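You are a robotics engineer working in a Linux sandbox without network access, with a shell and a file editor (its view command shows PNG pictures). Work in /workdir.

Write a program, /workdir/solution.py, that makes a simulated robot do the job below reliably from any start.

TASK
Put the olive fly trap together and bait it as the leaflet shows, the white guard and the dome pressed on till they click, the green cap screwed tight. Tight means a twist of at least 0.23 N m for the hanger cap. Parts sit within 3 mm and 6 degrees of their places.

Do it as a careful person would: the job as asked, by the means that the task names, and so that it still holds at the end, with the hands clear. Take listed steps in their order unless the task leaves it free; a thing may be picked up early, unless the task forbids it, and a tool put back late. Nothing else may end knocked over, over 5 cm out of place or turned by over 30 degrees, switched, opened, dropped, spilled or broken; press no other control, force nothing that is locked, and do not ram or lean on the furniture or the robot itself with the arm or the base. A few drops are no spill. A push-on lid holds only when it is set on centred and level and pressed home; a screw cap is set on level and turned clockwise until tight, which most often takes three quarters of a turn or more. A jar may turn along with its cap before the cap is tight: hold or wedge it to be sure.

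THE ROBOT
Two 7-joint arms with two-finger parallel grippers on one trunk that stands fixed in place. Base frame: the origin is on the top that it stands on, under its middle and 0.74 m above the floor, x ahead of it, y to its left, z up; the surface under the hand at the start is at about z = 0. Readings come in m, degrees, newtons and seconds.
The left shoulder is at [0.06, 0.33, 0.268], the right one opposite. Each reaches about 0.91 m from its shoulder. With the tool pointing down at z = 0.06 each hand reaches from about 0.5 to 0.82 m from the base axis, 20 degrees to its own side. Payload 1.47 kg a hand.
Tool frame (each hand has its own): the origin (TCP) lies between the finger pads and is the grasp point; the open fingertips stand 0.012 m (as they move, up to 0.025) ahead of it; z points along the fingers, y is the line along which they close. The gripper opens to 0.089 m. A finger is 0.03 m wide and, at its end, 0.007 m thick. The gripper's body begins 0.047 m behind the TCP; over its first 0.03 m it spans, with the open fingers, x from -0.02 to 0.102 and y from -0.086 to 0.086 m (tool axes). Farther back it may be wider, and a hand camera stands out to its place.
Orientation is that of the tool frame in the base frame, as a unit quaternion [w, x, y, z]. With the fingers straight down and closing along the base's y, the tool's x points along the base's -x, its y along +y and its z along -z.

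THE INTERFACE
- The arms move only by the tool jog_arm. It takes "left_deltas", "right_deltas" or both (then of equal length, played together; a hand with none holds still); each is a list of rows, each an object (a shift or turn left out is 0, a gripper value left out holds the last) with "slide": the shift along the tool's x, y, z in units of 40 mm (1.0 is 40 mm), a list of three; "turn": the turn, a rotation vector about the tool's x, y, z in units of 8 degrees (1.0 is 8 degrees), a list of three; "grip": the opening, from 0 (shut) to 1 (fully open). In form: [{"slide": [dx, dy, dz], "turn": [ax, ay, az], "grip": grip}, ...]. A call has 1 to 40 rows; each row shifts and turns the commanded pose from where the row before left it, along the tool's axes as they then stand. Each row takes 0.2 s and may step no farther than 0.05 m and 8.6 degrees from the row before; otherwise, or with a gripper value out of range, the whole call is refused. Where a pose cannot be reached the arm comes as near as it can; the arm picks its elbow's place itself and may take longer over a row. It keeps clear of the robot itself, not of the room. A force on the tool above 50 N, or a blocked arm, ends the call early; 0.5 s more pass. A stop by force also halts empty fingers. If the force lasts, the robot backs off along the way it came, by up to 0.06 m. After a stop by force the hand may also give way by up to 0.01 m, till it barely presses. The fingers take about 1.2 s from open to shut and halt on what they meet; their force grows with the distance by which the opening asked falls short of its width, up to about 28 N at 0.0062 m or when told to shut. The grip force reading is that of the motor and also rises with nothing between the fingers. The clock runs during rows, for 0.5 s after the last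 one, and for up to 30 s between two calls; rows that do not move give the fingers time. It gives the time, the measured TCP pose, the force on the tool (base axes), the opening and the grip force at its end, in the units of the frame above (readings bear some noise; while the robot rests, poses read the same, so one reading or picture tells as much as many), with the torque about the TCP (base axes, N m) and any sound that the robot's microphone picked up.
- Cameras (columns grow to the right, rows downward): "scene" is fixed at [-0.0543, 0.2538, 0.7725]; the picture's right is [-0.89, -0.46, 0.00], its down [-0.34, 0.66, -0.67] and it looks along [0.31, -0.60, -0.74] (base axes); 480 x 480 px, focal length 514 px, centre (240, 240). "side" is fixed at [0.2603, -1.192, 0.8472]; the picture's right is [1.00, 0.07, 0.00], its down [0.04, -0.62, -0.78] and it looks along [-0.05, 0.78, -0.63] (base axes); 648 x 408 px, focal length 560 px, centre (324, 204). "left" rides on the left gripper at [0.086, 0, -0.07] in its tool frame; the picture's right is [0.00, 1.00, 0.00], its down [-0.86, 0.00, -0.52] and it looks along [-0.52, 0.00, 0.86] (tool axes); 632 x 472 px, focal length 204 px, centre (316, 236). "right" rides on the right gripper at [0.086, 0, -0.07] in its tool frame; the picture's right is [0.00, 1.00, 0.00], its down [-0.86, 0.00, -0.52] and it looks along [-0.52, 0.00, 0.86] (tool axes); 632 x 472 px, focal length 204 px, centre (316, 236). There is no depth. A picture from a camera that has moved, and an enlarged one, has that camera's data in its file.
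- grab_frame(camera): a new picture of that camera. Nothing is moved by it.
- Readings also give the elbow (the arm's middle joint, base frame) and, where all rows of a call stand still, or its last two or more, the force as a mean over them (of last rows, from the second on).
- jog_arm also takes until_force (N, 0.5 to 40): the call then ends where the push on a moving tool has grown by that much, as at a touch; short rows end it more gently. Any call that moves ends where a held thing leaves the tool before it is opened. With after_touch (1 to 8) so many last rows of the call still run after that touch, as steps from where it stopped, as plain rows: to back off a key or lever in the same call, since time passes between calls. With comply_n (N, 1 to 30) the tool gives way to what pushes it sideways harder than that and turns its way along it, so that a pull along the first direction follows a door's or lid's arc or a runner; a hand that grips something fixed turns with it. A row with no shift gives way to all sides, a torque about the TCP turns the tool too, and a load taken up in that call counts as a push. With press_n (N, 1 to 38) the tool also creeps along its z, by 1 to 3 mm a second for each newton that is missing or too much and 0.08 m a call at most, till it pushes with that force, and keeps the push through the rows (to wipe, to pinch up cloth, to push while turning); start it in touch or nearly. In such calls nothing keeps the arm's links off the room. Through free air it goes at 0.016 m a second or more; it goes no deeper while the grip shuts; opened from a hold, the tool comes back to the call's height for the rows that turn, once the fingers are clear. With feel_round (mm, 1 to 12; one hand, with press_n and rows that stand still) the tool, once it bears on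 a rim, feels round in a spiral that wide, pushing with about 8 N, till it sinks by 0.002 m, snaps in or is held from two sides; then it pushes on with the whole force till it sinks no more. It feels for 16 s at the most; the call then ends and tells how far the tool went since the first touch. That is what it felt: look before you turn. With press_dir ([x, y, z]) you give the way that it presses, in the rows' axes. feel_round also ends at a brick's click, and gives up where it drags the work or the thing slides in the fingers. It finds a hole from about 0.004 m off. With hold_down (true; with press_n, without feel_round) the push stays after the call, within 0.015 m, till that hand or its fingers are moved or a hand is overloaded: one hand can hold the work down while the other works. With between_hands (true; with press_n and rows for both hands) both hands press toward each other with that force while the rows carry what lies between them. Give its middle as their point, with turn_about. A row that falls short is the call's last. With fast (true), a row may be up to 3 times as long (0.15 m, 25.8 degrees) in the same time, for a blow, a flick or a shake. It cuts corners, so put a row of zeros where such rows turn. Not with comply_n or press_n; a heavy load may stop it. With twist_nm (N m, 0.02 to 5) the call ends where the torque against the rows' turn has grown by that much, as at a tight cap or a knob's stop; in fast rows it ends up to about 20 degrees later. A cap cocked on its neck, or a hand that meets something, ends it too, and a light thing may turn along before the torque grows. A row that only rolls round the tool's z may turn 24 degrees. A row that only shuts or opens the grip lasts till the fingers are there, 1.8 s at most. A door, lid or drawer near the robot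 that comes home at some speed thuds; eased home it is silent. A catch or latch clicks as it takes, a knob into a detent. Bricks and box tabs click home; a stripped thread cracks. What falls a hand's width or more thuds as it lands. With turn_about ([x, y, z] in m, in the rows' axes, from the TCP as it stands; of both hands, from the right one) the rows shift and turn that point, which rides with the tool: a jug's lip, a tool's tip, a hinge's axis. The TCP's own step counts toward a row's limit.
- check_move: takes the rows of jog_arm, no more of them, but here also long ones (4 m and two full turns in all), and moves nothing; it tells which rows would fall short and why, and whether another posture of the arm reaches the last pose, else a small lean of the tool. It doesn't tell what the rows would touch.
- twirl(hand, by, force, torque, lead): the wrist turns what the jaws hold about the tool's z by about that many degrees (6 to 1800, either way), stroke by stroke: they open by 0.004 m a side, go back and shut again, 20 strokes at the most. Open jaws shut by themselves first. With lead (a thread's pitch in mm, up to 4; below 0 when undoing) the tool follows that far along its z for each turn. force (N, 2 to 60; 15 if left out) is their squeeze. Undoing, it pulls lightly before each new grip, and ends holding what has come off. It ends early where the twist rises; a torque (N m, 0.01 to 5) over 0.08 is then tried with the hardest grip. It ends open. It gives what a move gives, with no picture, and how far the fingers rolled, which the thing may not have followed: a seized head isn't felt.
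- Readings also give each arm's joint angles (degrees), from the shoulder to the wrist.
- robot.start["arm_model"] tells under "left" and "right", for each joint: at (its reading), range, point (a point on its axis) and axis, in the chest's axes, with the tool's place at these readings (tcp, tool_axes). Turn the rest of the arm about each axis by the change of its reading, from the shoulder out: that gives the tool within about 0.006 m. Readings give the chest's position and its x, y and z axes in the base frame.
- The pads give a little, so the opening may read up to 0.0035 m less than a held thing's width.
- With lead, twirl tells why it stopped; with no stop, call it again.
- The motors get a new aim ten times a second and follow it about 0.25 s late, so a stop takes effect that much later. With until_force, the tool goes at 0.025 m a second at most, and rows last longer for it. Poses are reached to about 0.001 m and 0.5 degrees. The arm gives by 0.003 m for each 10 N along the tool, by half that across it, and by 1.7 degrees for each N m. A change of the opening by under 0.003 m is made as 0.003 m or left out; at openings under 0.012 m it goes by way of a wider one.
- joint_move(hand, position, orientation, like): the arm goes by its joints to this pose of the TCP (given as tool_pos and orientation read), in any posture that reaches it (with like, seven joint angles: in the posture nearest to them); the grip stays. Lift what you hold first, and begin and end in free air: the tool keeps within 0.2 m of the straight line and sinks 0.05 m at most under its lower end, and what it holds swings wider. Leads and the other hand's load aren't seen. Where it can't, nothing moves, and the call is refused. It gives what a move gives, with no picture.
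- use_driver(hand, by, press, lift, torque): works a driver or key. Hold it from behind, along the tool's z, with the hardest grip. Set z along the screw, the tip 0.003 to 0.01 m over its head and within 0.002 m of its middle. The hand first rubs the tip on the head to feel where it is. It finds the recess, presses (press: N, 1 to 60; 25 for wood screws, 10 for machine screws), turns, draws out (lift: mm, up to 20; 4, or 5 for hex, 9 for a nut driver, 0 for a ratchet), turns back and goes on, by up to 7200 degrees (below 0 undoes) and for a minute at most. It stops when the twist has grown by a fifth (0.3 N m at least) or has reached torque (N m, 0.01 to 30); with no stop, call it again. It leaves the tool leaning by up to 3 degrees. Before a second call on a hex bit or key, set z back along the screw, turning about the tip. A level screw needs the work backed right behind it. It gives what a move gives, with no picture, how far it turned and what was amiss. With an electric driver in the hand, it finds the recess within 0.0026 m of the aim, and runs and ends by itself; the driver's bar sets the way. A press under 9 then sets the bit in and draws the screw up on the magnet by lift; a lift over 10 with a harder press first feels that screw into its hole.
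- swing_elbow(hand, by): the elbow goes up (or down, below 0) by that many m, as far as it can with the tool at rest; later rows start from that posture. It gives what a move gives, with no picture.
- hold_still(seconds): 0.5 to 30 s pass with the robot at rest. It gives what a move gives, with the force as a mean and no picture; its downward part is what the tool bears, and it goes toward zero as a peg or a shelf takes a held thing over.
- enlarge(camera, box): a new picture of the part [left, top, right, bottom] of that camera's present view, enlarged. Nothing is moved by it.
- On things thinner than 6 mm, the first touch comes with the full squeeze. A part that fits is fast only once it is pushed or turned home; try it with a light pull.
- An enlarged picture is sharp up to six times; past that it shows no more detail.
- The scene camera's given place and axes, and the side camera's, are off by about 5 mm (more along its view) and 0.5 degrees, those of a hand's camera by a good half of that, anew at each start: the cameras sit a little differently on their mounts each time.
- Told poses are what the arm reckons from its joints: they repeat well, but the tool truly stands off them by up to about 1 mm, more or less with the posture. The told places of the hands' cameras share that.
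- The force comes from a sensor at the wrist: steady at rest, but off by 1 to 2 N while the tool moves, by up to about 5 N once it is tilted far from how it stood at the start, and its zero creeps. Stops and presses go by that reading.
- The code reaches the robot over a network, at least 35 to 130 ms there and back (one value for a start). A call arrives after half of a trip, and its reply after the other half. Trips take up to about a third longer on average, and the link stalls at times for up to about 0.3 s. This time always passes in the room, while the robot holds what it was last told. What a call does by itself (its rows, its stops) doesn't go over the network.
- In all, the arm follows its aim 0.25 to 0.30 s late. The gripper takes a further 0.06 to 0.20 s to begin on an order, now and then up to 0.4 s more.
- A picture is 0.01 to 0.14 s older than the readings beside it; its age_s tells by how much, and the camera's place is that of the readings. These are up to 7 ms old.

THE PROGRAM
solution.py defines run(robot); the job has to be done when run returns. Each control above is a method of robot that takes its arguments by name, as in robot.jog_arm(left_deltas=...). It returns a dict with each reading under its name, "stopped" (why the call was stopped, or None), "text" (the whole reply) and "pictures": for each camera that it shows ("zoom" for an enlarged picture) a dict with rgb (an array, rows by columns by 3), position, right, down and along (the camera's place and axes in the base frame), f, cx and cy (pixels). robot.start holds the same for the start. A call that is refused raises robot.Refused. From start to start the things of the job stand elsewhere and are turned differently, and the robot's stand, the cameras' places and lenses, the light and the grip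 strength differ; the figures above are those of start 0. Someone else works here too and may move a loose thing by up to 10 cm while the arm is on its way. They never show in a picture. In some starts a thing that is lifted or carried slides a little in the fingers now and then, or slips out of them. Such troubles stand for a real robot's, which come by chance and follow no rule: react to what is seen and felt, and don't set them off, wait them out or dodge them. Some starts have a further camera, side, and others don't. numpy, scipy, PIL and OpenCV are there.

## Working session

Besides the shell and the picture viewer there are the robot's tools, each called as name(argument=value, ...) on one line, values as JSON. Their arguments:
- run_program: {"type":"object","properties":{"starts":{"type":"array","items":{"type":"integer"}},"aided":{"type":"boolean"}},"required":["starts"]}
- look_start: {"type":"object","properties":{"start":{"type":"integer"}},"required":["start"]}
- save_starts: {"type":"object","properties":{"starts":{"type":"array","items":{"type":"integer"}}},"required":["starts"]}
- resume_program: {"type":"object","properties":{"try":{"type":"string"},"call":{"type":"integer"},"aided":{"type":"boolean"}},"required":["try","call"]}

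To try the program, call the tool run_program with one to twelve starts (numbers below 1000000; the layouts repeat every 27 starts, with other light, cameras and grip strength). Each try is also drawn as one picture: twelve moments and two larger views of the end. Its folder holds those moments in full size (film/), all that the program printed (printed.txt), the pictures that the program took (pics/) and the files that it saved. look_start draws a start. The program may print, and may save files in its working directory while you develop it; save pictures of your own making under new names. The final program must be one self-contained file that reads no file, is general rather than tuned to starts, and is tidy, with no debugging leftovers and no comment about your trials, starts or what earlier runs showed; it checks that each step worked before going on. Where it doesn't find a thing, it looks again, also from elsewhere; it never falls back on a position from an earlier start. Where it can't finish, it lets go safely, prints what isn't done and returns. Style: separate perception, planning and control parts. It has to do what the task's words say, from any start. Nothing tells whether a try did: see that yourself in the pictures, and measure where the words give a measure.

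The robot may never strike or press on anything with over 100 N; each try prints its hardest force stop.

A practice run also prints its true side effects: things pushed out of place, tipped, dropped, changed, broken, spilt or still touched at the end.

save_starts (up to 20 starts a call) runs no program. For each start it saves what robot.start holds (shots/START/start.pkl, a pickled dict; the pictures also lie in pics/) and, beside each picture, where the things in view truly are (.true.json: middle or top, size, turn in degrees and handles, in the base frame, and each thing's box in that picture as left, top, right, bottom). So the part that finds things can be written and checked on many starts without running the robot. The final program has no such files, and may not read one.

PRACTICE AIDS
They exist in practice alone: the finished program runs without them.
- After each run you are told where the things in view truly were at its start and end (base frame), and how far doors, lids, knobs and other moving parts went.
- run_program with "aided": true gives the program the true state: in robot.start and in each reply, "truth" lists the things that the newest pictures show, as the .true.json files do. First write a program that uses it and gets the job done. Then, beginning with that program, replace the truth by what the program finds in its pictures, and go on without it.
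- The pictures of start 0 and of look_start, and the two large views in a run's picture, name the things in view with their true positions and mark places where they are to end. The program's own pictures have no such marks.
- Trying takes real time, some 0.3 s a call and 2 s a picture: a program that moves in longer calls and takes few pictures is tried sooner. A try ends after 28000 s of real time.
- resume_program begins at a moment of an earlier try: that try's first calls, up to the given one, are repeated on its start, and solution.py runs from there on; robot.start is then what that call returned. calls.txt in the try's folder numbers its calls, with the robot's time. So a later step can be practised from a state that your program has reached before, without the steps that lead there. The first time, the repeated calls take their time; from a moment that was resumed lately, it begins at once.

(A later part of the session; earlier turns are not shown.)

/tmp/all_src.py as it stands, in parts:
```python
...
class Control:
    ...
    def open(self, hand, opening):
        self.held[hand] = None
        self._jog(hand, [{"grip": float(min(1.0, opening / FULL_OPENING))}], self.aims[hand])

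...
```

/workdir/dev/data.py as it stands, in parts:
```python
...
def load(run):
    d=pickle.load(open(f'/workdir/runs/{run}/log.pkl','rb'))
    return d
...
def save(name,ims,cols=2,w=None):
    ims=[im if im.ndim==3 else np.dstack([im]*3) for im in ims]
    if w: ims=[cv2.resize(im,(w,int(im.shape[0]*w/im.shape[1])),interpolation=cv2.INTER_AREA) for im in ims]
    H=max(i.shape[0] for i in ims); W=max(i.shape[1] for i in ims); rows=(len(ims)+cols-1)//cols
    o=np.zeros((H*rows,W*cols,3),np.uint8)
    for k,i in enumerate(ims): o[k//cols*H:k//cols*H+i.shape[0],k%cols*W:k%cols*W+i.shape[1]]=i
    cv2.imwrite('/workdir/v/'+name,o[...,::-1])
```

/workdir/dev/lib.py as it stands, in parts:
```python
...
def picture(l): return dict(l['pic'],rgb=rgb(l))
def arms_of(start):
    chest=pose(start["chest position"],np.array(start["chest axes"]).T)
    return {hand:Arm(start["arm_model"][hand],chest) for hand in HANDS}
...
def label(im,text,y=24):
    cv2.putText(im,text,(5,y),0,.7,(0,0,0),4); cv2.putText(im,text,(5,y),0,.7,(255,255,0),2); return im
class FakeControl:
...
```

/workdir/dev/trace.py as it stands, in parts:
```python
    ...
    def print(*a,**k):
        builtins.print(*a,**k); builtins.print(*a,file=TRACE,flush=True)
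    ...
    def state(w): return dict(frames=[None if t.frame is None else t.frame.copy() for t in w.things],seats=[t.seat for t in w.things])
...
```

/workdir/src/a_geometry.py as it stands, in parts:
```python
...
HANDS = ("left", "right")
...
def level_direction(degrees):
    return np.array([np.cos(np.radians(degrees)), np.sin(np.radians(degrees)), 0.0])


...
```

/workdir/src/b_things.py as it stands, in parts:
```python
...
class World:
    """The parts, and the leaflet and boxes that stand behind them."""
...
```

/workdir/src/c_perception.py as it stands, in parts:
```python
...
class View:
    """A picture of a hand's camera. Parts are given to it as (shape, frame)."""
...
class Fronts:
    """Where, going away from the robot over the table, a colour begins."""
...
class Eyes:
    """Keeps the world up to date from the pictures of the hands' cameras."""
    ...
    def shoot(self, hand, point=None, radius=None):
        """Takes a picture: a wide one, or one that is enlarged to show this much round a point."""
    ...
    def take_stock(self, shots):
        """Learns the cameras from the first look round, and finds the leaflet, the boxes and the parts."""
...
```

View /workdir/runs/025_start2/film.png

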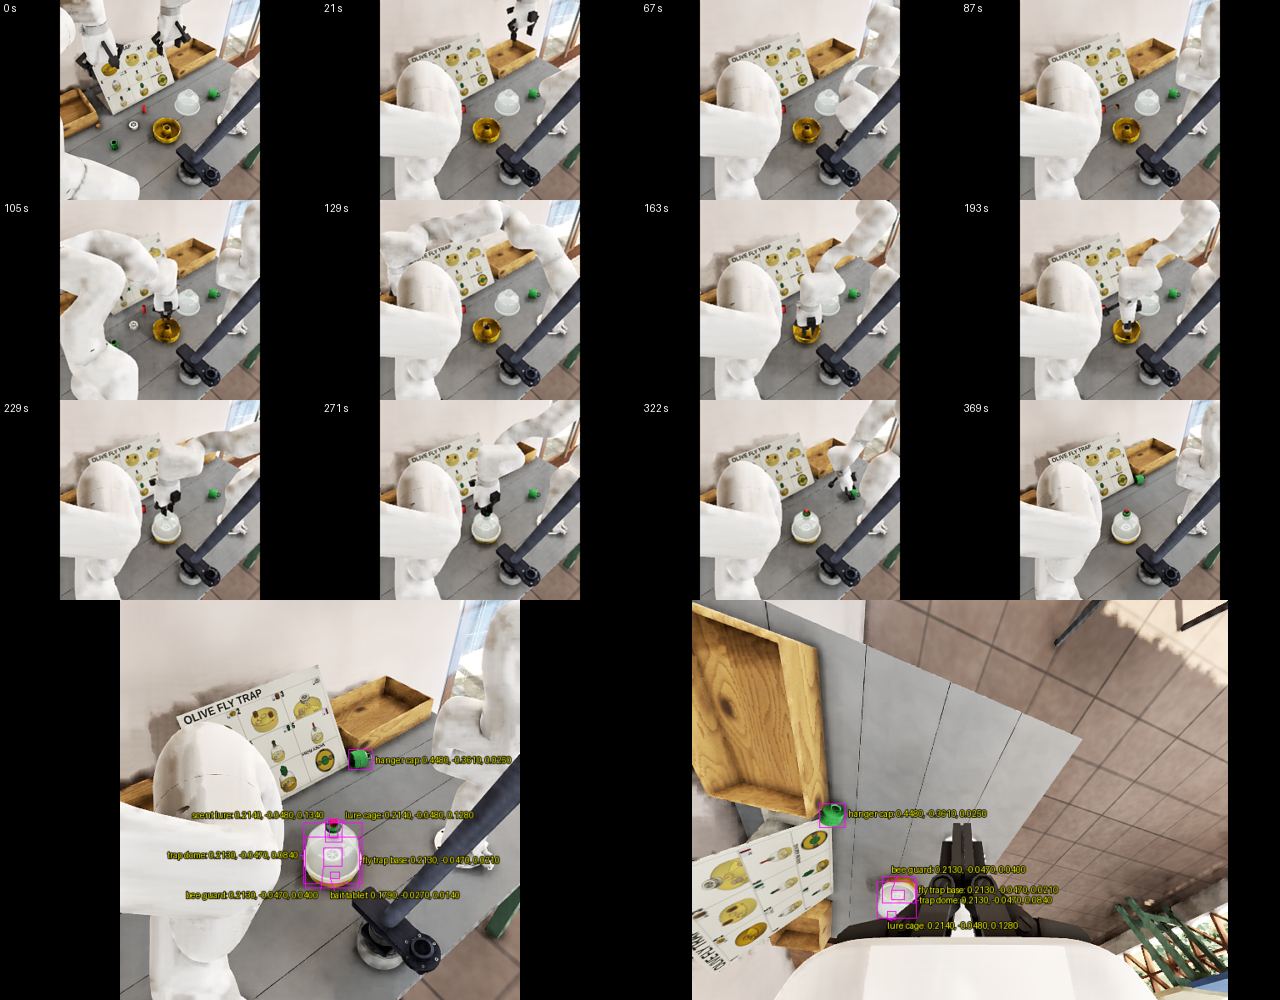

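```bash
cd /workdir; grep -v "^ *[0-9.]* [lr] " runs/025_start13/trace.txt | cut -c1-260 | head -90
```

```text
     #6 take_stock  -> None  base at [236.0, -215.0, 21.0] tilt 0 h 23; dome at [164.0, -468.0, 54.0] tilt 0 h 0; hanger cap at [293.0, -406.0, 19.0] tilt 0 h 0; scent lure at [290.0, -100.0, 26.0] tilt 0 h 0; bee guard at [281.0, 35.0, 7.0] tilt 0 h 0; tablet
     #6 glance  -> False  
     #7 glance  -> False  
     #8 glance  -> False  
     #9 glance  -> False  
     #10 glance  -> False  
     #11 glance  -> False  
     #12 glance  -> False  
     #13 glance  -> False  
     #14 glance  -> False  
     #15 glance  -> False  
     #16 glance  -> False  
     #17 glance  -> False  
     #18 glance  -> False  
     #19 watch base -> False  base [-1.8, -1.1, 0.0] turn 10
     #20 refine base -> None  base [-0.4, -0.3, 0.0] turn 0
     #21 hold base -> same  
     #22 glance  -> False  
     #23 glance  -> False  
     #24 glance  -> False  
     #25 glance  -> False  
     #26 glance  -> False  
     #27 glance  -> False  
     #28 glance  -> False  
     #29 glance  -> False  
     #30 glance  -> False  
     #31 glance  -> False  
     #32 glance  -> False  
     #33 glance  -> False  
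     #34 glance  -> False  
     #35 watch tablet -> False  tablet [0.7, 0.1, 0.0] turn 0
     #36 refine tablet -> None  tablet [-0.2, 0.2, 0.0] turn 0
     #37 hold tablet -> same  
     #38 watch base -> False  base [-0.7, -0.1, 0.0] turn 0
     #39 sits tablet -> True  base [-0.9, -0.9, 0.0] turn 0
     #40 glance  -> False  
     #41 glance  -> False  
     #42 glance  -> False  
     #43 glance  -> False  
     #44 glance  -> False  
     #45 glance  -> False  
     #46 glance  -> False  
     #47 glance  -> False  
     #48 glance  -> False  
     #49 glance  -> False  
     #50 glance  -> False  
     #51 glance  -> False  
     #52 glance  -> False  
     #53 watch hanger cap -> True  hanger cap [-0.8, 3.4, 6.1] turn 176
tablet: it is not where it was
     #54 glance  -> False  
     #55 glance  -> False  
     #56 glance  -> False  
     #57 glance  -> False  
     #58 glance  -> False  
     #59 glance  -> False  
     #60 glance  -> False  
     #61 glance  -> False  
     #62 glance  -> False  
     #63 glance  -> False  
     #64 glance  -> False  
     #65 glance  -> False  
     #66 glance  -> False  
     #67 watch hanger cap -> False  hanger cap [0.1, -0.1, 0.0] turn 1
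     #68 refine hanger cap -> None  
     #68 hold hanger cap -> same  
     #69 glance  -> False  
     #70 glance  -> False  
     #71 glance  -> False  
     #72 glance  -> False  
     #73 glance  -> False  
     #74 glance  -> False  
     #75 glance  -> False  
     #76 glance  -> False  
     #77 glance  -> False  
     #78 glance  -> False  
     #79 glance  -> False  
     #80 glance  -> False  
tablet: no hand can take it where it is
     #81 glance  -> False  
     #82 glance  -> False  
     #83 glance  -> False  
     #84 glance  -> False  
     #85 glance  -> False  
     #86 glance  -> False  
     #88 watch lure cage -> False  
     #87 glance  -> True  lure cage at [402.0, -767.0, 16.0] tilt 82 h 43
tablet: no hand can take it where it is
tablet: no hand can take it where it is
tablet: no hand can take it where it is
```

```bash
cd /workdir; grep -n -m1 "no spot" runs/025_start8/trace.txt; grep -B22 -A12 -m1 "no spot" runs/025_start8/trace.txt | cut -c1-330; grep "take_stock" runs/025_start8/trace.txt
```

```text
159:bee guard: there is no spot to put it down on
   CANNOT left [ 0.284 -0.22   0.031] [-180.   40.] left hand would fall short: row 1 (row 1: the arm would meet the robot's body; short by 0.016 m and 0.0 degrees; another posture of the arm reaches the last pose)
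   CANNOT left [ 0.282 -0.133  0.031] [-240.   40.] left hand would fall short: row 1 (row 1: the arm would meet the robot's body; short by 0.017 m and 0.0 degrees; another posture of the arm reaches the last pose)
   CANNOT left [ 0.276 -0.13   0.031] [ 0. 40.] left hand would fall short: row 1, 2, 3, 4, 5, 6, 7, 8, 9, 10, 11, 12, 13, 14, 15, 16, 17, 18, 19, 20, 21, 22, 23, 24, 25, 26, 27, 28, 29, 30, 31, 32, 33, 34, 35, 36, 37, 38, 39, 40 (row 1: the arm would meet the robot's body; sho
   CANNOT left [ 0.282 -0.127  0.031] [-120.   40.] left hand would fall short: row 1 (row 1: the arm would meet the robot's body; short by 0.017 m and 0.0 degrees; another posture of the arm reaches the last pose)
   CANNOT left [ 0.193 -0.132  0.031] [-210.   40.] left hand would fall short: row 1, 2 (row 1: the arm would meet the robot's body; short by 0.017 m and 0.0 degrees; another posture of the arm reaches the last pose)
   CANNOT left [ 0.252 -0.127  0.031] [-120.   40.] left hand would fall short: row 1 (row 1: the arm would meet the robot's body; short by 0.017 m and 0.0 degrees; another posture of the arm reaches the last pose)
   CANNOT left [ 0.283 -0.098  0.031] [-150.   40.] left hand would fall short: row 1 (row 1: the arm would meet the robot's body; short by 0.017 m and 0.0 degrees; another posture of the arm reaches the last pose)
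   CANNOT left [ 0.282 -0.163  0.031] [-240.   40.] left hand would fall short: row 1, 2, 3, 4, 5, 6, 7, 8, 9, 10, 11, 12, 13, 14, 15, 20, 21, 22, 23, 24, 25, 26, 27, 28, 29, 30, 31, 32, 33, 34 (row 1: the arm would meet the robot's body; short by 0.017 m and 0.0 degrees; another p
   CANNOT left [ 0.254 -0.1    0.031] [-180.   40.] left hand would fall short: row 1 (row 1: the arm would meet the robot's body; short by 0.017 m and 0.0 degrees; another posture of the arm reaches the last pose)
   CANNOT left [ 0.282 -0.097  0.031] [-120.   40.] left hand would fall short: row 1 (row 1: the arm would meet the robot's body; short by 0.017 m and 0.0 degrees; another posture of the arm reaches the last pose)
   CANNOT left [ 0.306 -0.1    0.031] [ 0. 40.] left hand would fall short: row 1, 2, 3, 4, 5, 6, 7, 8, 9, 10, 11, 12, 13, 14, 15, 16, 17, 18, 19, 20, 21, 22, 23, 24, 25, 26, 27, 28, 29, 30, 31, 32, 33, 34, 35, 36, 37 (row 1: the arm would meet the robot's body; short by 0.017 
   CANNOT left [ 0.193 -0.098  0.031] [-150.   40.] left hand would fall short: row 1, 2 (row 1: the arm would meet the robot's body; short by 0.017 m and 0.0 degrees; another posture of the arm reaches the last pose)
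   CANNOT left [ 0.337 -0.072  0.031] [30. 40.] left hand would fall short: row 1, 2, 3, 4, 5, 6, 7, 8, 9, 10, 11, 12, 13, 14, 15, 16, 17, 18, 19, 20, 21, 22 (row 1: the arm would meet the robot's body; short by 0.017 m and 0.0 degrees; another posture of the arm reaches the la
   CANNOT left [ 0.313 -0.098  0.031] [-150.   40.] left hand would fall short: row 1 (row 1: the arm would meet the robot's body; short by 0.017 m and 0.0 degrees; another posture of the arm reaches the last pose)
   CANNOT left [ 0.31  -0.074  0.031] [90. 40.] left hand would fall short: row 1 (row 1: the arm would meet the robot's body; short by 0.017 m and 0.0 degrees; another posture of the arm reaches the last pose)
   CANNOT left [ 0.163 -0.098  0.031] [-150.   40.] left hand would fall short: row 1, 2 (row 1: the arm would meet the robot's body; short by 0.016 m and 0.0 degrees; another posture of the arm reaches the last pose)
   CANNOT left [ 0.312 -0.067  0.031] [-120.   40.] left hand would fall short: row 1 (row 1: the arm would meet the robot's body; short by 0.017 m and 0.0 degrees; another posture of the arm reaches the last pose)
   CANNOT left [ 0.284 -0.07   0.031] [-180.   40.] left hand would fall short: row 1 (row 1: the arm would meet the robot's body; short by 0.017 m and 0.0 degrees; another posture of the arm reaches the last pose)
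   CANNOT left [ 0.307 -0.072  0.031] [30. 40.] left hand would fall short: row 1, 2, 3, 4, 5, 6, 7, 8, 9, 10, 11, 12, 13, 14, 15, 16, 17, 18, 19, 20, 21, 22, 23, 24, 25 (row 1: the arm would meet the robot's body; short by 0.017 m and 0.0 degrees; another posture of the arm re
   CANNOT left [ 0.276 -0.07   0.031] [ 0. 40.] left hand would fall short: row 1, 2, 3, 4, 5, 6, 7, 8, 9, 10, 11, 12, 13, 14, 15, 16, 17, 18, 19, 20, 21, 22, 23, 24, 25, 26, 27, 28, 29, 30, 31, 32, 33, 34, 35, 36, 37, 38, 39, 40 (row 1: the arm would meet the robot's body; sho
   CANNOT left [ 0.282 -0.067  0.031] [-120.   40.] left hand would fall short: row 1 (row 1: the arm would meet the robot's body; short by 0.017 m and 0.0 degrees; another posture of the arm reaches the last pose)
   CANNOT left [ 0.252 -0.073  0.031] [-240.   40.] left hand would fall short: row 1 (row 1: the arm would meet the robot's body; short by 0.017 m and 0.0 degrees; another posture of the arm reaches the last pose)
bee guard: there is no spot to put it down on
   210.7 l regain                       p[158.2, -308.7, 33.0] y-165 l 40 w41.9 F[-0.9, -0.1, -0.1] Tz0.03 q3 34 q6 55 q7 74  {'left hand out of reach, approached as far as the arm can': "row 1 (row 1: the arm would meet the robot's body; short by 0.012 m and 0.0 degrees)"}
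backing off: the arm fell short
   CANNOT left [ 0.253 -0.192  0.031] [-210.   40.] left hand would fall short: row 1 (row 1: the arm would meet the robot's body; short by 0.02 m and 0.0 degrees; another posture of the arm reaches the last pose)
   CANNOT left [ 0.282 -0.187  0.031] [-120.   40.] left hand would fall short: row 1 (row 1: the arm would meet the robot's body; short by 0.018 m and 0.0 degrees; another posture of the arm reaches the last pose)
   CANNOT left [ 0.223 -0.162  0.031] [-210.   40.] left hand would fall short: row 1 (row 1: the arm would meet the robot's body; short by 0.019 m and 0.0 degrees; another posture of the arm reaches the last pose)
   CANNOT left [ 0.282 -0.157  0.031] [-120.   40.] left hand would fall short: row 1 (row 1: the arm would meet the robot's body; short by 0.019 m and 0.0 degrees; another posture of the arm reaches the last pose)
   CANNOT left [ 0.252 -0.163  0.031] [-240.   40.] left hand would fall short: row 1 (row 1: the arm would meet the robot's body; short by 0.019 m and 0.0 degrees; another posture of the arm reaches the last pose)
   CANNOT left [ 0.282 -0.133  0.031] [-240.   40.] left hand would fall short: row 1 (row 1: the arm would meet the robot's body; short by 0.019 m and 0.0 degrees; another posture of the arm reaches the last pose)
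   CANNOT left [ 0.277 -0.13   0.031] [ 0. 40.] left hand would fall short: row 1, 2, 3, 4, 5, 6, 7, 8, 9, 10, 11, 12, 13, 14, 15, 16, 17, 18, 19, 20, 21, 22, 23, 24, 25, 26, 27, 28, 29, 30, 31, 32, 33, 34, 35, 36, 37, 38, 39, 40 (row 1: the arm would meet the robot's body; sho
   CANNOT left [ 0.282 -0.127  0.031] [-120.   40.] left hand would fall short: row 1 (row 1: the arm would meet the robot's body; short by 0.019 m and 0.0 degrees; another posture of the arm reaches the last pose)
   CANNOT left [ 0.193 -0.128  0.031] [-150.   40.] left hand would fall short: row 1 (row 1: the arm would meet the robot's body; short by 0.019 m and 0.0 degrees; another posture of the arm reaches the last pose)
   CANNOT left [ 0.252 -0.127  0.031] [-120.   40.] left hand would fall short: row 1 (row 1: the arm would meet the robot's body; short by 0.019 m and 0.0 degrees; another posture of the arm reaches the last pose)
     #6 take_stock  -> None  base at [263.0, -256.0, 21.0] tilt 0 h 89; dome at [240.0, -437.0, 54.0] tilt 0 h 0; hanger cap at [437.0, -446.0, 25.0] tilt 90 h 129; lure cage at [387.0, -166.0, 23.0] tilt 0 h 0; scent lure at [458.0, -110.0, 26.0] tilt 0 h 0; bee guard at [114.0, -229.0, 7.0] tilt 0 h 0; tablet at [225.0, -142.0, 10.0] tilt 0 h 0; tablet at [208.0, -61.0, 10.0] tilt 0 h 0
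```

```bash
cd /workdir; grep "take_stock" runs/025_start13/trace.txt;  grep -v CANNOT runs/025_start8/trace.txt | grep -B28 -m1 "no spot" | cut -c1-250
```

```text
     #6 take_stock  -> None  base at [236.0, -215.0, 21.0] tilt 0 h 23; dome at [164.0, -468.0, 54.0] tilt 0 h 0; hanger cap at [293.0, -406.0, 19.0] tilt 0 h 0; scent lure at [290.0, -100.0, 26.0] tilt 0 h 0; bee guard at [281.0, 35.0, 7.0] tilt 0 h 0; tablet at [197.0, -49.0, 10.0] tilt 0 h 0; tablet at [323.0, -339.0, 10.0] tilt 0 h 0
   150.9 r open<pick<take_something     p[138.7, -186.5, 200.7] y-120 l 40 w60.2 F[-0.1, 0.0, -0.4] Tz0.01 q3 2 q6 97 q7 0  
   151.8 r pick<take_something<bring    p[138.7, -186.5, 200.7] y-120 l 40 w60.2 F[-0.3, 0.2, -0.5] Tz0.04 q3 2 q6 97 q7 0  
     #22 glance  -> False  
   153.9 r pick<take_something<bring    p[127.8, -205.7, 56.7] y-120 l 40 w60.2 F[-0.4, 0.3, -0.4] Tz0.05 q3 4 q6 67 q7 0  
     #23 watch bee guard -> True  bee guard [27.8, -56.4, 0.0] turn 0
bee guard: it is not where it was
   156.2 r back_off<regain              p[150.7, -166.1, 110.1] y-120 l 40 w60.2 F[0.0, 0.0, -0.2] Tz-0.01 q3 4 q6 79 q7 0  
   158.1 r lift_to<back_off<regain      p[150.4, -166.2, 201.4] y-120 l 40 w60.2 F[-0.2, 0.2, -0.1] Tz0.02 q3 2 q6 97 q7 0  
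   160.4 r lift_to<leap<rest            p[150.1, -166.5, 249.3] y-120 l 40 w60.2 F[0.0, -0.1, -0.3] Tz-0.01 q3 2 q6 105 q7 0  
   163.7 r leap<rest<use                p[178.9, -659.6, 350.4] y-250 l -0 w60.2 F[0.0, 0.1, -0.5] Tz-0.01 q3 -2 q6 84 q7 1  
   164.7 l leap<way_to_grasp<take_something p[172.6, 639.6, 350.1] y-110 l  0 w25.3 F[-0.7, -0.2, -0.3] Tz0.00 q3 -2 q6 85 q7 1  
   167.9 l leap<way_to_grasp<take_something p[293.2, 96.4, 350.1] y-225 l  0 w25.3 F[-0.7, -0.1, -0.3] Tz-0.02 q3 1 q6 85 q7 -0  
   169.5 l open<pick<take_something     p[293.5, 96.6, 350.1] y-225 l  0 w60.2 F[-0.7, -0.1, -0.5] Tz-0.01 q3 1 q6 85 q7 -0  
   174.5 l pick<take_something<bring    p[196.9, -253.0, 199.7] y  30 l-50 w60.2 F[-0.9, -0.1, 0.4] Tz0.04 q3 -6 q6 70 q7 -118  
     #25 watch bee guard -> False  bee guard [0.2, -0.3, 0.0] turn 0
     #24 glance  -> True  dome [1.3, -2.2, 0.0] turn 0; bee guard [16.2, -24.2, 0.0] turn 0
bee guard: things are not where they were
   177.3 l open<pick<take_something     p[196.9, -253.0, 199.6] y  31 l-50 w60.2 F[-0.9, -0.1, 0.0] Tz0.03 q3 -6 q6 70 q7 -118  
   185.9 l pick<take_something<bring    p[162.2, -103.9, 200.0] y-165 l 40 w60.2 F[-0.9, -0.3, -0.2] Tz0.00 q3 41 q6 70 q7 58  
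   188.3 l pick<take_something<bring    p[207.9, -296.2, 200.0] y-165 l 40 w60.2 F[-1.0, -0.2, -0.1] Tz0.01 q3 35 q6 75 q7 80  
     #26 glance  -> False  
   190.7 l pick<take_something<bring    p[183.4, -302.2, 57.3] y-165 l 40 w60.2 F[-0.7, -0.1, 0.0] Tz0.01 q3 34 q6 59 q7 74  
     #27 watch bee guard -> False  bee guard [-3.3, -0.6, 0.0] turn 0
   191.6 l pick<take_something<bring    p[177.4, -303.8, 53.9] y-165 l 40 w60.2 F[-0.8, -0.3, -0.3] Tz0.00 q3 34 q6 58 q7 74  
   193.8 l feel_down<pick<take_something p[157.8, -308.8, 30.4] y-165 l 40 w60.2 F[-0.7, -0.4, 0.1] Tz0.00 q3 34 q6 54 q7 74  
     #28 refine bee guard -> None  
   194.6 l pick<take_something<bring    p[157.9, -308.7, 30.5] y-165 l 40 w60.2 F[-0.7, -0.4, 0.0] Tz-0.01 q3 34 q6 54 q7 74  
   196.6 l shut<pick<take_something     p[157.9, -308.7, 30.6] y-165 l 40 w41.9 F[-0.7, -0.2, 0.2] Tz-0.01 q3 34 q6 54 q7 74  
bee guard: there is no spot to put it down on
```

View /workdir/runs/025_start13/film.png

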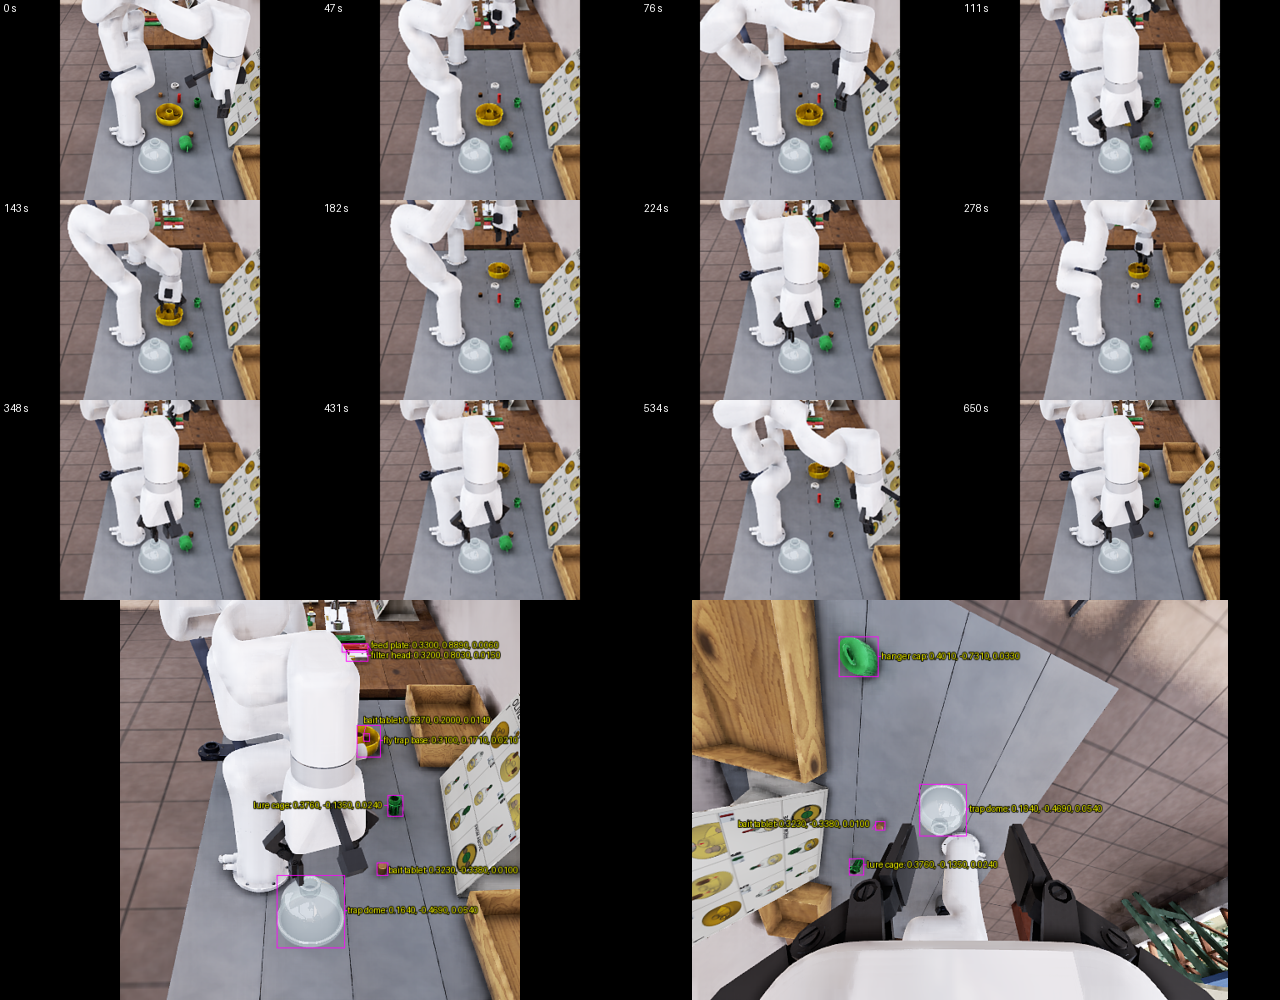

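```bash
cd /workdir; python - <<'E'
import pickle,numpy as np,glob
for r in sorted(glob.glob('runs/02[45]*/log.pkl')):
    d=pickle.load(open(r,'rb'))
    A=np.arange(-1.1,1.1,0.01); out=[]
    for k in('leaflet','boxes'):
        f=d['stock'][k]; ok=np.isfinite(f); idx=np.flatnonzero(np.diff(np.r_[0,ok,0]))
        out+=['%s y %.2f..%.2f x %.3f..%.3f'%(k[0],A[a],A[b-1],f[a],f[b-1]) for a,b in idx.reshape(-1,2)]
    print(r[5:17],' | '.join(out), {h:np.round(c) for h,c in d['stock']['colours'].items()})
E
cat q1.py; cat dev/data.py
```

```text
024_start0/l l y -0.42..0.00 x 0.485..0.485 | b y -0.83..-0.47 x 0.496..0.474 | b y 0.07..0.43 x 0.478..0.492 {'left': array([124., 120., 124.], dtype=float32), 'right': array([135., 135., 147.], dtype=float32)}
024_start1/l l y -0.04..0.38 x 0.516..0.474 | b y -0.43..-0.07 x 0.492..0.478 | b y 0.47..0.83 x 0.473..0.487 {'left': array([103., 113., 128.], dtype=float32), 'right': array([114., 125., 143.], dtype=float32)}
025_start10/ l y -0.11..0.31 x 0.524..0.516 | b y -0.53..-0.17 x 0.492..0.478 | b y 0.37..0.73 x 0.478..0.492 {'left': array([111., 122., 129.], dtype=float32), 'right': array([108., 118., 127.], dtype=float32)}
025_start11/ l y -0.33..0.09 x 0.443..0.477 | b y -0.78..-0.42 x 0.437..0.423 | b y 0.12..0.48 x 0.428..0.442 {'left': array([133., 131., 132.], dtype=float32), 'right': array([121., 119., 119.], dtype=float32)}
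025_start12/ l y -0.11..0.31 x 0.459..0.451 | b y -0.53..-0.17 x 0.487..0.473 | b y 0.37..0.73 x 0.478..0.492 {'left': array([ 92.,  99., 105.], dtype=float32), 'right': array([82., 90., 95.], dtype=float32)}
025_start13/ l y -0.49..-0.07 x 0.359..0.291 | b y -0.84..-0.48 x 0.496..0.474 | b y 0.07..0.43 x 0.478..0.492 {'left': array([122., 123., 131.], dtype=float32), 'right': array([116., 117., 124.], dtype=float32)}
025_start2/l l y -0.33..0.09 x 0.470..0.470 | b y -0.73..-0.37 x 0.494..0.486 | b y 0.17..0.53 x 0.483..0.497 {'left': array([140., 137., 132.], dtype=float32), 'right': array([134., 131., 126.], dtype=float32)}
025_start3/l l y -0.20..0.22 x 0.460..0.460 | b y -0.62..-0.26 x 0.492..0.478 | b y 0.26..0.62 x 0.478..0.492 {'left': array([96., 95., 93.], dtype=float32), 'right': array([99., 95., 92.], dtype=float32)}
025_start4/l l y -0.43..-0.01 x 0.485..0.435 | b y -0.83..-0.47 x 0.501..0.479 | b y 0.07..0.43 x 0.478..0.492 {'left': array([132., 128., 124.], dtype=float32), 'right': array([121., 126., 124.], dtype=float32)}
025_start5/l l y -0.20..0.22 x 0.492..0.518 | b y -0.61..-0.25 x 0.506..0.484 | b y 0.26..0.62 x 0.478..0.492 {'left': array([128., 123., 130.], dtype=float32), 'right': array([138., 130., 130.], dtype=float32)}
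025_start6/l l y -0.06..0.36 x 0.433..0.467 | b y -0.48..-0.12 x 0.442..0.428 | b y 0.42..0.78 x 0.423..0.437 {'left': array([127., 122., 122.], dtype=float32), 'right': array([111., 110., 108.], dtype=float32)}
025_start7/l l y -0.49..-0.07 x 0.504..0.446 | b y -0.88..-0.52 x 0.496..0.474 | b y 0.02..0.38 x 0.478..0.492 {'left': array([119., 118., 116.], dtype=float32), 'right': array([100., 100., 101.], dtype=float32)}
025_start8/l l y -0.49..-0.07 x 0.501..0.509 | b y -0.88..-0.52 x 0.504..0.476 | b y 0.02..0.38 x 0.478..0.492 {'left': array([145., 147., 154.], dtype=float32), 'right': array([122., 123., 128.], dtype=float32)}
025_start9/l l y -0.48..-0.06 x 0.451..0.409 | b y -0.88..-0.52 x 0.437..0.423 | b y 0.01..0.37 x 0.423..0.437 {'left': array([113., 111., 117.], dtype=float32), 'right': array([101., 100., 101.], dtype=float32)}
exec(open('dev/lib.py').read())
for run in sys.argv[1:] or RUNS:
    t0=time.time(); d,c,w,e,shots=setup(run); tr=d['start']['truth']+[t for l in d['log'][:6] for t in l['truth']]
    print(run,'%.0fs'%(time.time()-t0),' | '.join(f'{th.shape.name[:6]} {compare(th,tr)}' for th in w.things))
    out=[]
    for t in d['start']['truth']:
        if 'leaf' in t['name'] or 'box' in t['name']:
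            a=level_direction(t['yaw']); n=np.array([a[1],-a[0],0]); n*=np.sign(n[0]); m=np.array(t['centre'])-n*t['size'][1]/2
            F=w.leaflet_front if 'leaf' in t['name'] else w.box_front; on=np.isfinite(F)&(np.abs(w.ACROSS-m[1])<0.3); Y=w.ACROSS[on]
            if not on.any(): out.append(t['name']+' MISSED'); continue
            err=F[on]-(m[0]+(Y-m[1])*a[0]/a[1]); out.append('%s dy %.0f dx %.0f..%.0f'%(t['name'][:9],(Y.mean()-m[1])*1000,err[0]*1000,err[-1]*1000))
    print('      ',' | '.join(out),flush=True)
import pickle,cv2,numpy as np,glob
def load(run):
    d=pickle.load(open(f'/workdir/runs/{run}/log.pkl','rb'))
    return d
def rgb(l): return cv2.imdecode(l['pic']['png'],1)
def save(name,ims,cols=2,w=None):
    ims=[im if im.ndim==3 else np.dstack([im]*3) for im in ims]
    if w: ims=[cv2.resize(im,(w,int(im.shape[0]*w/im.shape[1])),interpolation=cv2.INTER_AREA) for im in ims]
    H=max(i.shape[0] for i in ims); W=max(i.shape[1] for i in ims); rows=(len(ims)+cols-1)//cols
    o=np.zeros((H*rows,W*cols,3),np.uint8)
    for k,i in enumerate(ims): o[k//cols*H:k//cols*H+i.shape[0],k%cols*W:k%cols*W+i.shape[1]]=i
    cv2.imwrite('/workdir/v/'+name,o[...,::-1])
```

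```bash
cd /workdir; ls shots; ls shots/2 shots/2/pics; cat shots/2/pics/*scene.true.json | head -60; cat runs/025_start13/printed.txt | tail -30 | cut -c1-300
```

```text
0
1
10
11
12
13
2
3
4
5
6
7
8
9
shots/2:
pics
start.pkl

shots/2/pics:
000_left.json
000_left.png
000_left.true.json
000_right.json
000_right.png
000_right.true.json
000_scene.json
000_scene.png
000_scene.true.json
000_side.json
000_side.png
000_side.true.json
{"time_s": 0.0, "things": [{"name": "fly trap base", "centre": [0.213, -0.051, 0.021], "size": [0.126, 0.126, 0.042], "yaw": 149.0, "tilt": 0, "foot_top_z": [0.0, 0.042], "box": [223, 283, 289, 344]}, {"name": "bait tablet", "centre": [0.056, -0.231, 0.01], "size": [0.021, 0.021, 0.02], "yaw": -179.0, "tilt": 0, "foot_top_z": [0.0, 0.02]}, {"name": "bait tablet", "centre": [0.441, 0.184, 0.01], "size": [0.021, 0.021, 0.02], "yaw": -138.0, "tilt": 0, "foot_top_z": [0.0, 0.02], "box": [86, 297, 99, 310]}, {"name": "lure cage", "centre": [0.292, 0.18, 0.024], "size": [0.036, 0.036, 0.047], "yaw": -49.0, "tilt": 0, "foot_top_z": [0.0, 0.047], "box": [120, 336, 140, 362]}, {"name": "scent lure", "centre": [0.385, -0.045, 0.026], "size": [0.016, 0.016, 0.052], "yaw": 142.0, "tilt": 0, "foot_top_z": [0.0, 0.052], "box": [197, 251, 206, 273]}, {"name": "bee guard", "centre": [0.344, 0.048, 0.007], "size": [0.042, 0.042, 0.014], "yaw": 87.0, "tilt": 0, "foot_top_z": [0.0, 0.014], "box": [166, 291, 187, 312]}, {"name": "trap dome", "centre": [0.278, -0.249, 0.054], "size": [0.136, 0.136, 0.108], "yaw": -74.0, "tilt": 0, "foot_top_z": [0.0, 0.108], "box": [275, 214, 336, 278]}, {"name": "hanger cap", "centre": [0.234, -0.416, 0.025], "size": [0.05, 0.05, 0.065], "yaw": -145.0, "tilt": 90, "foot_top_z": [0.0, 0.05], "box": [355, 213, 386, 237]}, {"name": "fly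 trap leaflet", "centre": [0.564, -0.119, 0.133], "size": [0.42, 0.193, 0.265], "yaw": -90.0, "tilt": 0, "foot_top_z": [0.0, 0.265], "box": [77, 80, 275, 277]}]}tablet: it is not where it was
tablet: no hand can take it where it is
tablet: no hand can take it where it is
tablet: no hand can take it where it is
tablet: no hand can take it where it is
tablet: no hand can take it where it is
tablet: no hand can take it where it is
tablet: no hand can take it where it is
tablet: no hand can take it where it is
tablet: no hand can take it where it is
tablet: no hand can take it where it is
tablet: no hand can take it where it is
tablet: no hand can take it where it is
tablet: no hand can take it where it is
tablet: no hand can take it where it is
Stopped: tablet did not work out. Not done: tablet, bee guard, dome, lure cage, scent lure, hanger cap.
real 698 cpu 71 pictures 89
```

```bash
cd /workdir; cat > dev/lib2.py <<'E'
exec(open('/workdir/dev/lib.py').read())
import json
def truth_of(start):
    out={}
    for f in glob.glob(f'/workdir/shots/{start%27}/pics/*.true.json'):
        for t in json.load(open(f))['things']: out[(t['name'],tuple(np.round(t['centre'],2)))]=t
    return list(out.values())
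def setup2(run,stock=True):
    d=load(run); arms=arms_of(d['start']); c=FakeControl(); c.l=d['log'][0]; w=World()
    class R(FakeRobot):
        def __init__(s,c,d): s.c=c; s.start={'pictures':{h:picture(next(l for l in d['log'] if l['hand']==h)) for h in HANDS}}
    e=Eyes(R(c,d),c,arms,w); shots=[]
    for l in d['log']:
        if l['tag']!='survey': break
        c.l=l; shots.append(e.shoot(l['hand']))
    if stock: e.take_stock(shots)
    else: S=d['stock']; e.table_colours,e.mounts,w.leaflet_front,w.box_front=S['colours'],S['mounts'],S['leaflet'],S['boxes']
    return d,c,w,e,shots,arms
def restore(w,state):
    for t,f,s in zip(w.things,state['frames'],state['seats']): t.frame,t.seat=f,s
NEW=sorted((os.path.basename(os.path.dirname(p)) for p in glob.glob('/workdir/runs/02[4-9]*/log.pkl')+glob.glob('/workdir/runs/0[3-9]*/log.pkl')),key=lambda r:(int(r.split('start')[1]),r))
E
cat > r1.py <<'E'
exec(open('dev/lib2.py').read())
for run in sys.argv[1:] or NEW:
    d=load(run); S=d['stock']; tr=truth_of(int(run.split('start')[1])); out=[]
    for t in tr:
        if 'leaf' in t['name'] or 'box' in t['name']:
            a=level_direction(t['yaw']); n=np.array([a[1],-a[0],0]); n*=np.sign(n[0]); m=np.array(t['centre'])-n*t['size'][1]/2
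            F=S['leaflet'] if 'leaf' in t['name'] else S['boxes']; on=np.isfinite(F)&(np.abs(World.ACROSS-m[1])<0.3); Y=World.ACROSS[on]
            if not on.any(): out.append(t['name']+' MISSED'); continue
            err=F[on]-(m[0]+(Y-m[1])*a[0]/a[1]); out.append('%s (x %.3f yaw %.0f size %s) dy %.0f dx %.0f..%.0f'%(t['name'][:9],m[0],t['yaw'],t['size'],(Y.mean()-m[1])*1000,err[0]*1000,err[-1]*1000))
    print(run,' | '.join(out),flush=True)
E
python r1.py
```

```text
024_start0 fly trap  (x 0.481 yaw -88 size [0.42, 0.193, 0.265]) dy 1 dx -3..12 | right har (x 0.480 yaw -88 size [0.36, 0.22, 0.075]) dy -6 dx 9..0
024_start1 fly trap  (x 0.494 yaw -84 size [0.42, 0.193, 0.265]) dy -1 dx -0..2 | left harv (x 0.480 yaw -92 size [0.36, 0.22, 0.075]) dy 6 dx -1..1 | right har (x 0.480 yaw -88 size [0.36, 0.22, 0.075]) dy -6 dx 6..4
025_start2 fly trap  (x 0.467 yaw -90 size [0.42, 0.193, 0.265]) dy -1 dx 3..3
025_start3 fly trap  (x 0.460 yaw -90 size [0.42, 0.193, 0.265]) dy -4 dx 1..1 | right har (x 0.480 yaw -88 size [0.36, 0.22, 0.075]) dy 4 dx 6..4
025_start4 fly trap  (x 0.460 yaw -83 size [0.42, 0.193, 0.265]) dy 5 dx -0..1 | left harv (x 0.480 yaw -92 size [0.36, 0.22, 0.075]) dy 6 dx 4..6
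025_start5 fly trap  (x 0.502 yaw -94 size [0.42, 0.193, 0.265]) dy 4 dx 5..1 | left harv (x 0.480 yaw -92 size [0.36, 0.22, 0.075]) dy -4 dx 4..6
025_start6 fly trap  (x 0.449 yaw -94 size [0.42, 0.193, 0.265]) dy -1 dx -1..3 | left harv (x 0.430 yaw -92 size [0.36, 0.22, 0.075]) dy 6 dx -1..1
025_start7 fly trap  (x 0.473 yaw -82 size [0.42, 0.193, 0.265]) dy -2 dx 1..1 | right har (x 0.480 yaw -88 size [0.36, 0.22, 0.075]) dy -6 dx 9..0 | left harv (x 0.480 yaw -92 size [0.36, 0.22, 0.075]) dy 6 dx 4..6
025_start8 fly trap  (x 0.500 yaw -90 size [0.42, 0.193, 0.265]) dy -6 dx 0..9 | left harv (x 0.480 yaw -92 size [0.36, 0.22, 0.075]) dy 6 dx 4..6 | right har (x 0.480 yaw -88 size [0.36, 0.22, 0.075]) dy -6 dx 18..2
025_start9 fly trap  (x 0.428 yaw -84 size [0.42, 0.193, 0.265]) dy -4 dx 0..3 | right har (x 0.430 yaw -88 size [0.36, 0.22, 0.075]) dy -6 dx 1..-1 | left harv (x 0.430 yaw -92 size [0.36, 0.22, 0.075]) dy -4 dx -1..1
025_start10 fly trap  (x 0.518 yaw -89 size [0.42, 0.193, 0.265]) dy -9 dx 3..2 | left harv (x 0.480 yaw -92 size [0.36, 0.22, 0.075]) dy 6 dx 4..6
025_start11 fly trap  (x 0.458 yaw -93 size [0.42, 0.193, 0.265]) dy 6 dx -4..8 | right har (x 0.430 yaw -88 size [0.36, 0.22, 0.075]) dy -6 dx 1..-1
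025_start12 fly trap  (x 0.452 yaw -88 size [0.42, 0.193, 0.265]) dy -1 dx 0..7 | left harv (x 0.480 yaw -92 size [0.36, 0.22, 0.075]) dy 6 dx 4..6
025_start13 fly trap  (x 0.494 yaw -96 size [0.42, 0.193, 0.265]) dy -73 dx -106..-217 | right har (x 0.480 yaw -88 size [0.36, 0.22, 0.075]) dy -16 dx 9..-0 | left harv (x 0.480 yaw -92 size [0.36, 0.22, 0.075]) dy 6 dx 4..6
```

```bash
cd /workdir; cat > r2.py <<'E'
exec(open('dev/lib2.py').read())
ims=[]
for run in sys.argv[1:]:
    d,c,w,e,shots,arms=setup2(run,False); w0=World()
    views=[View(s,w0,e.table_colours[s.hand],e.mounts[s.hand]) for s in shots]
    f=Fronts(views,'white'); im=np.clip(128+127*f.steps[::-1,::-1],0,255).astype(np.uint8)
    ims.append(label(np.dstack([cv2.resize(im,None,fx=5,fy=2.5,interpolation=0)]*3).copy(),run))
    if run==sys.argv[1]: save('a.png',[s.picture['rgb'] for s in shots],3,500)
save('b.png',ims,1)
E
python r2.py 025_start13 025_start7 025_start8 025_start4
```

```text
(no output)
```

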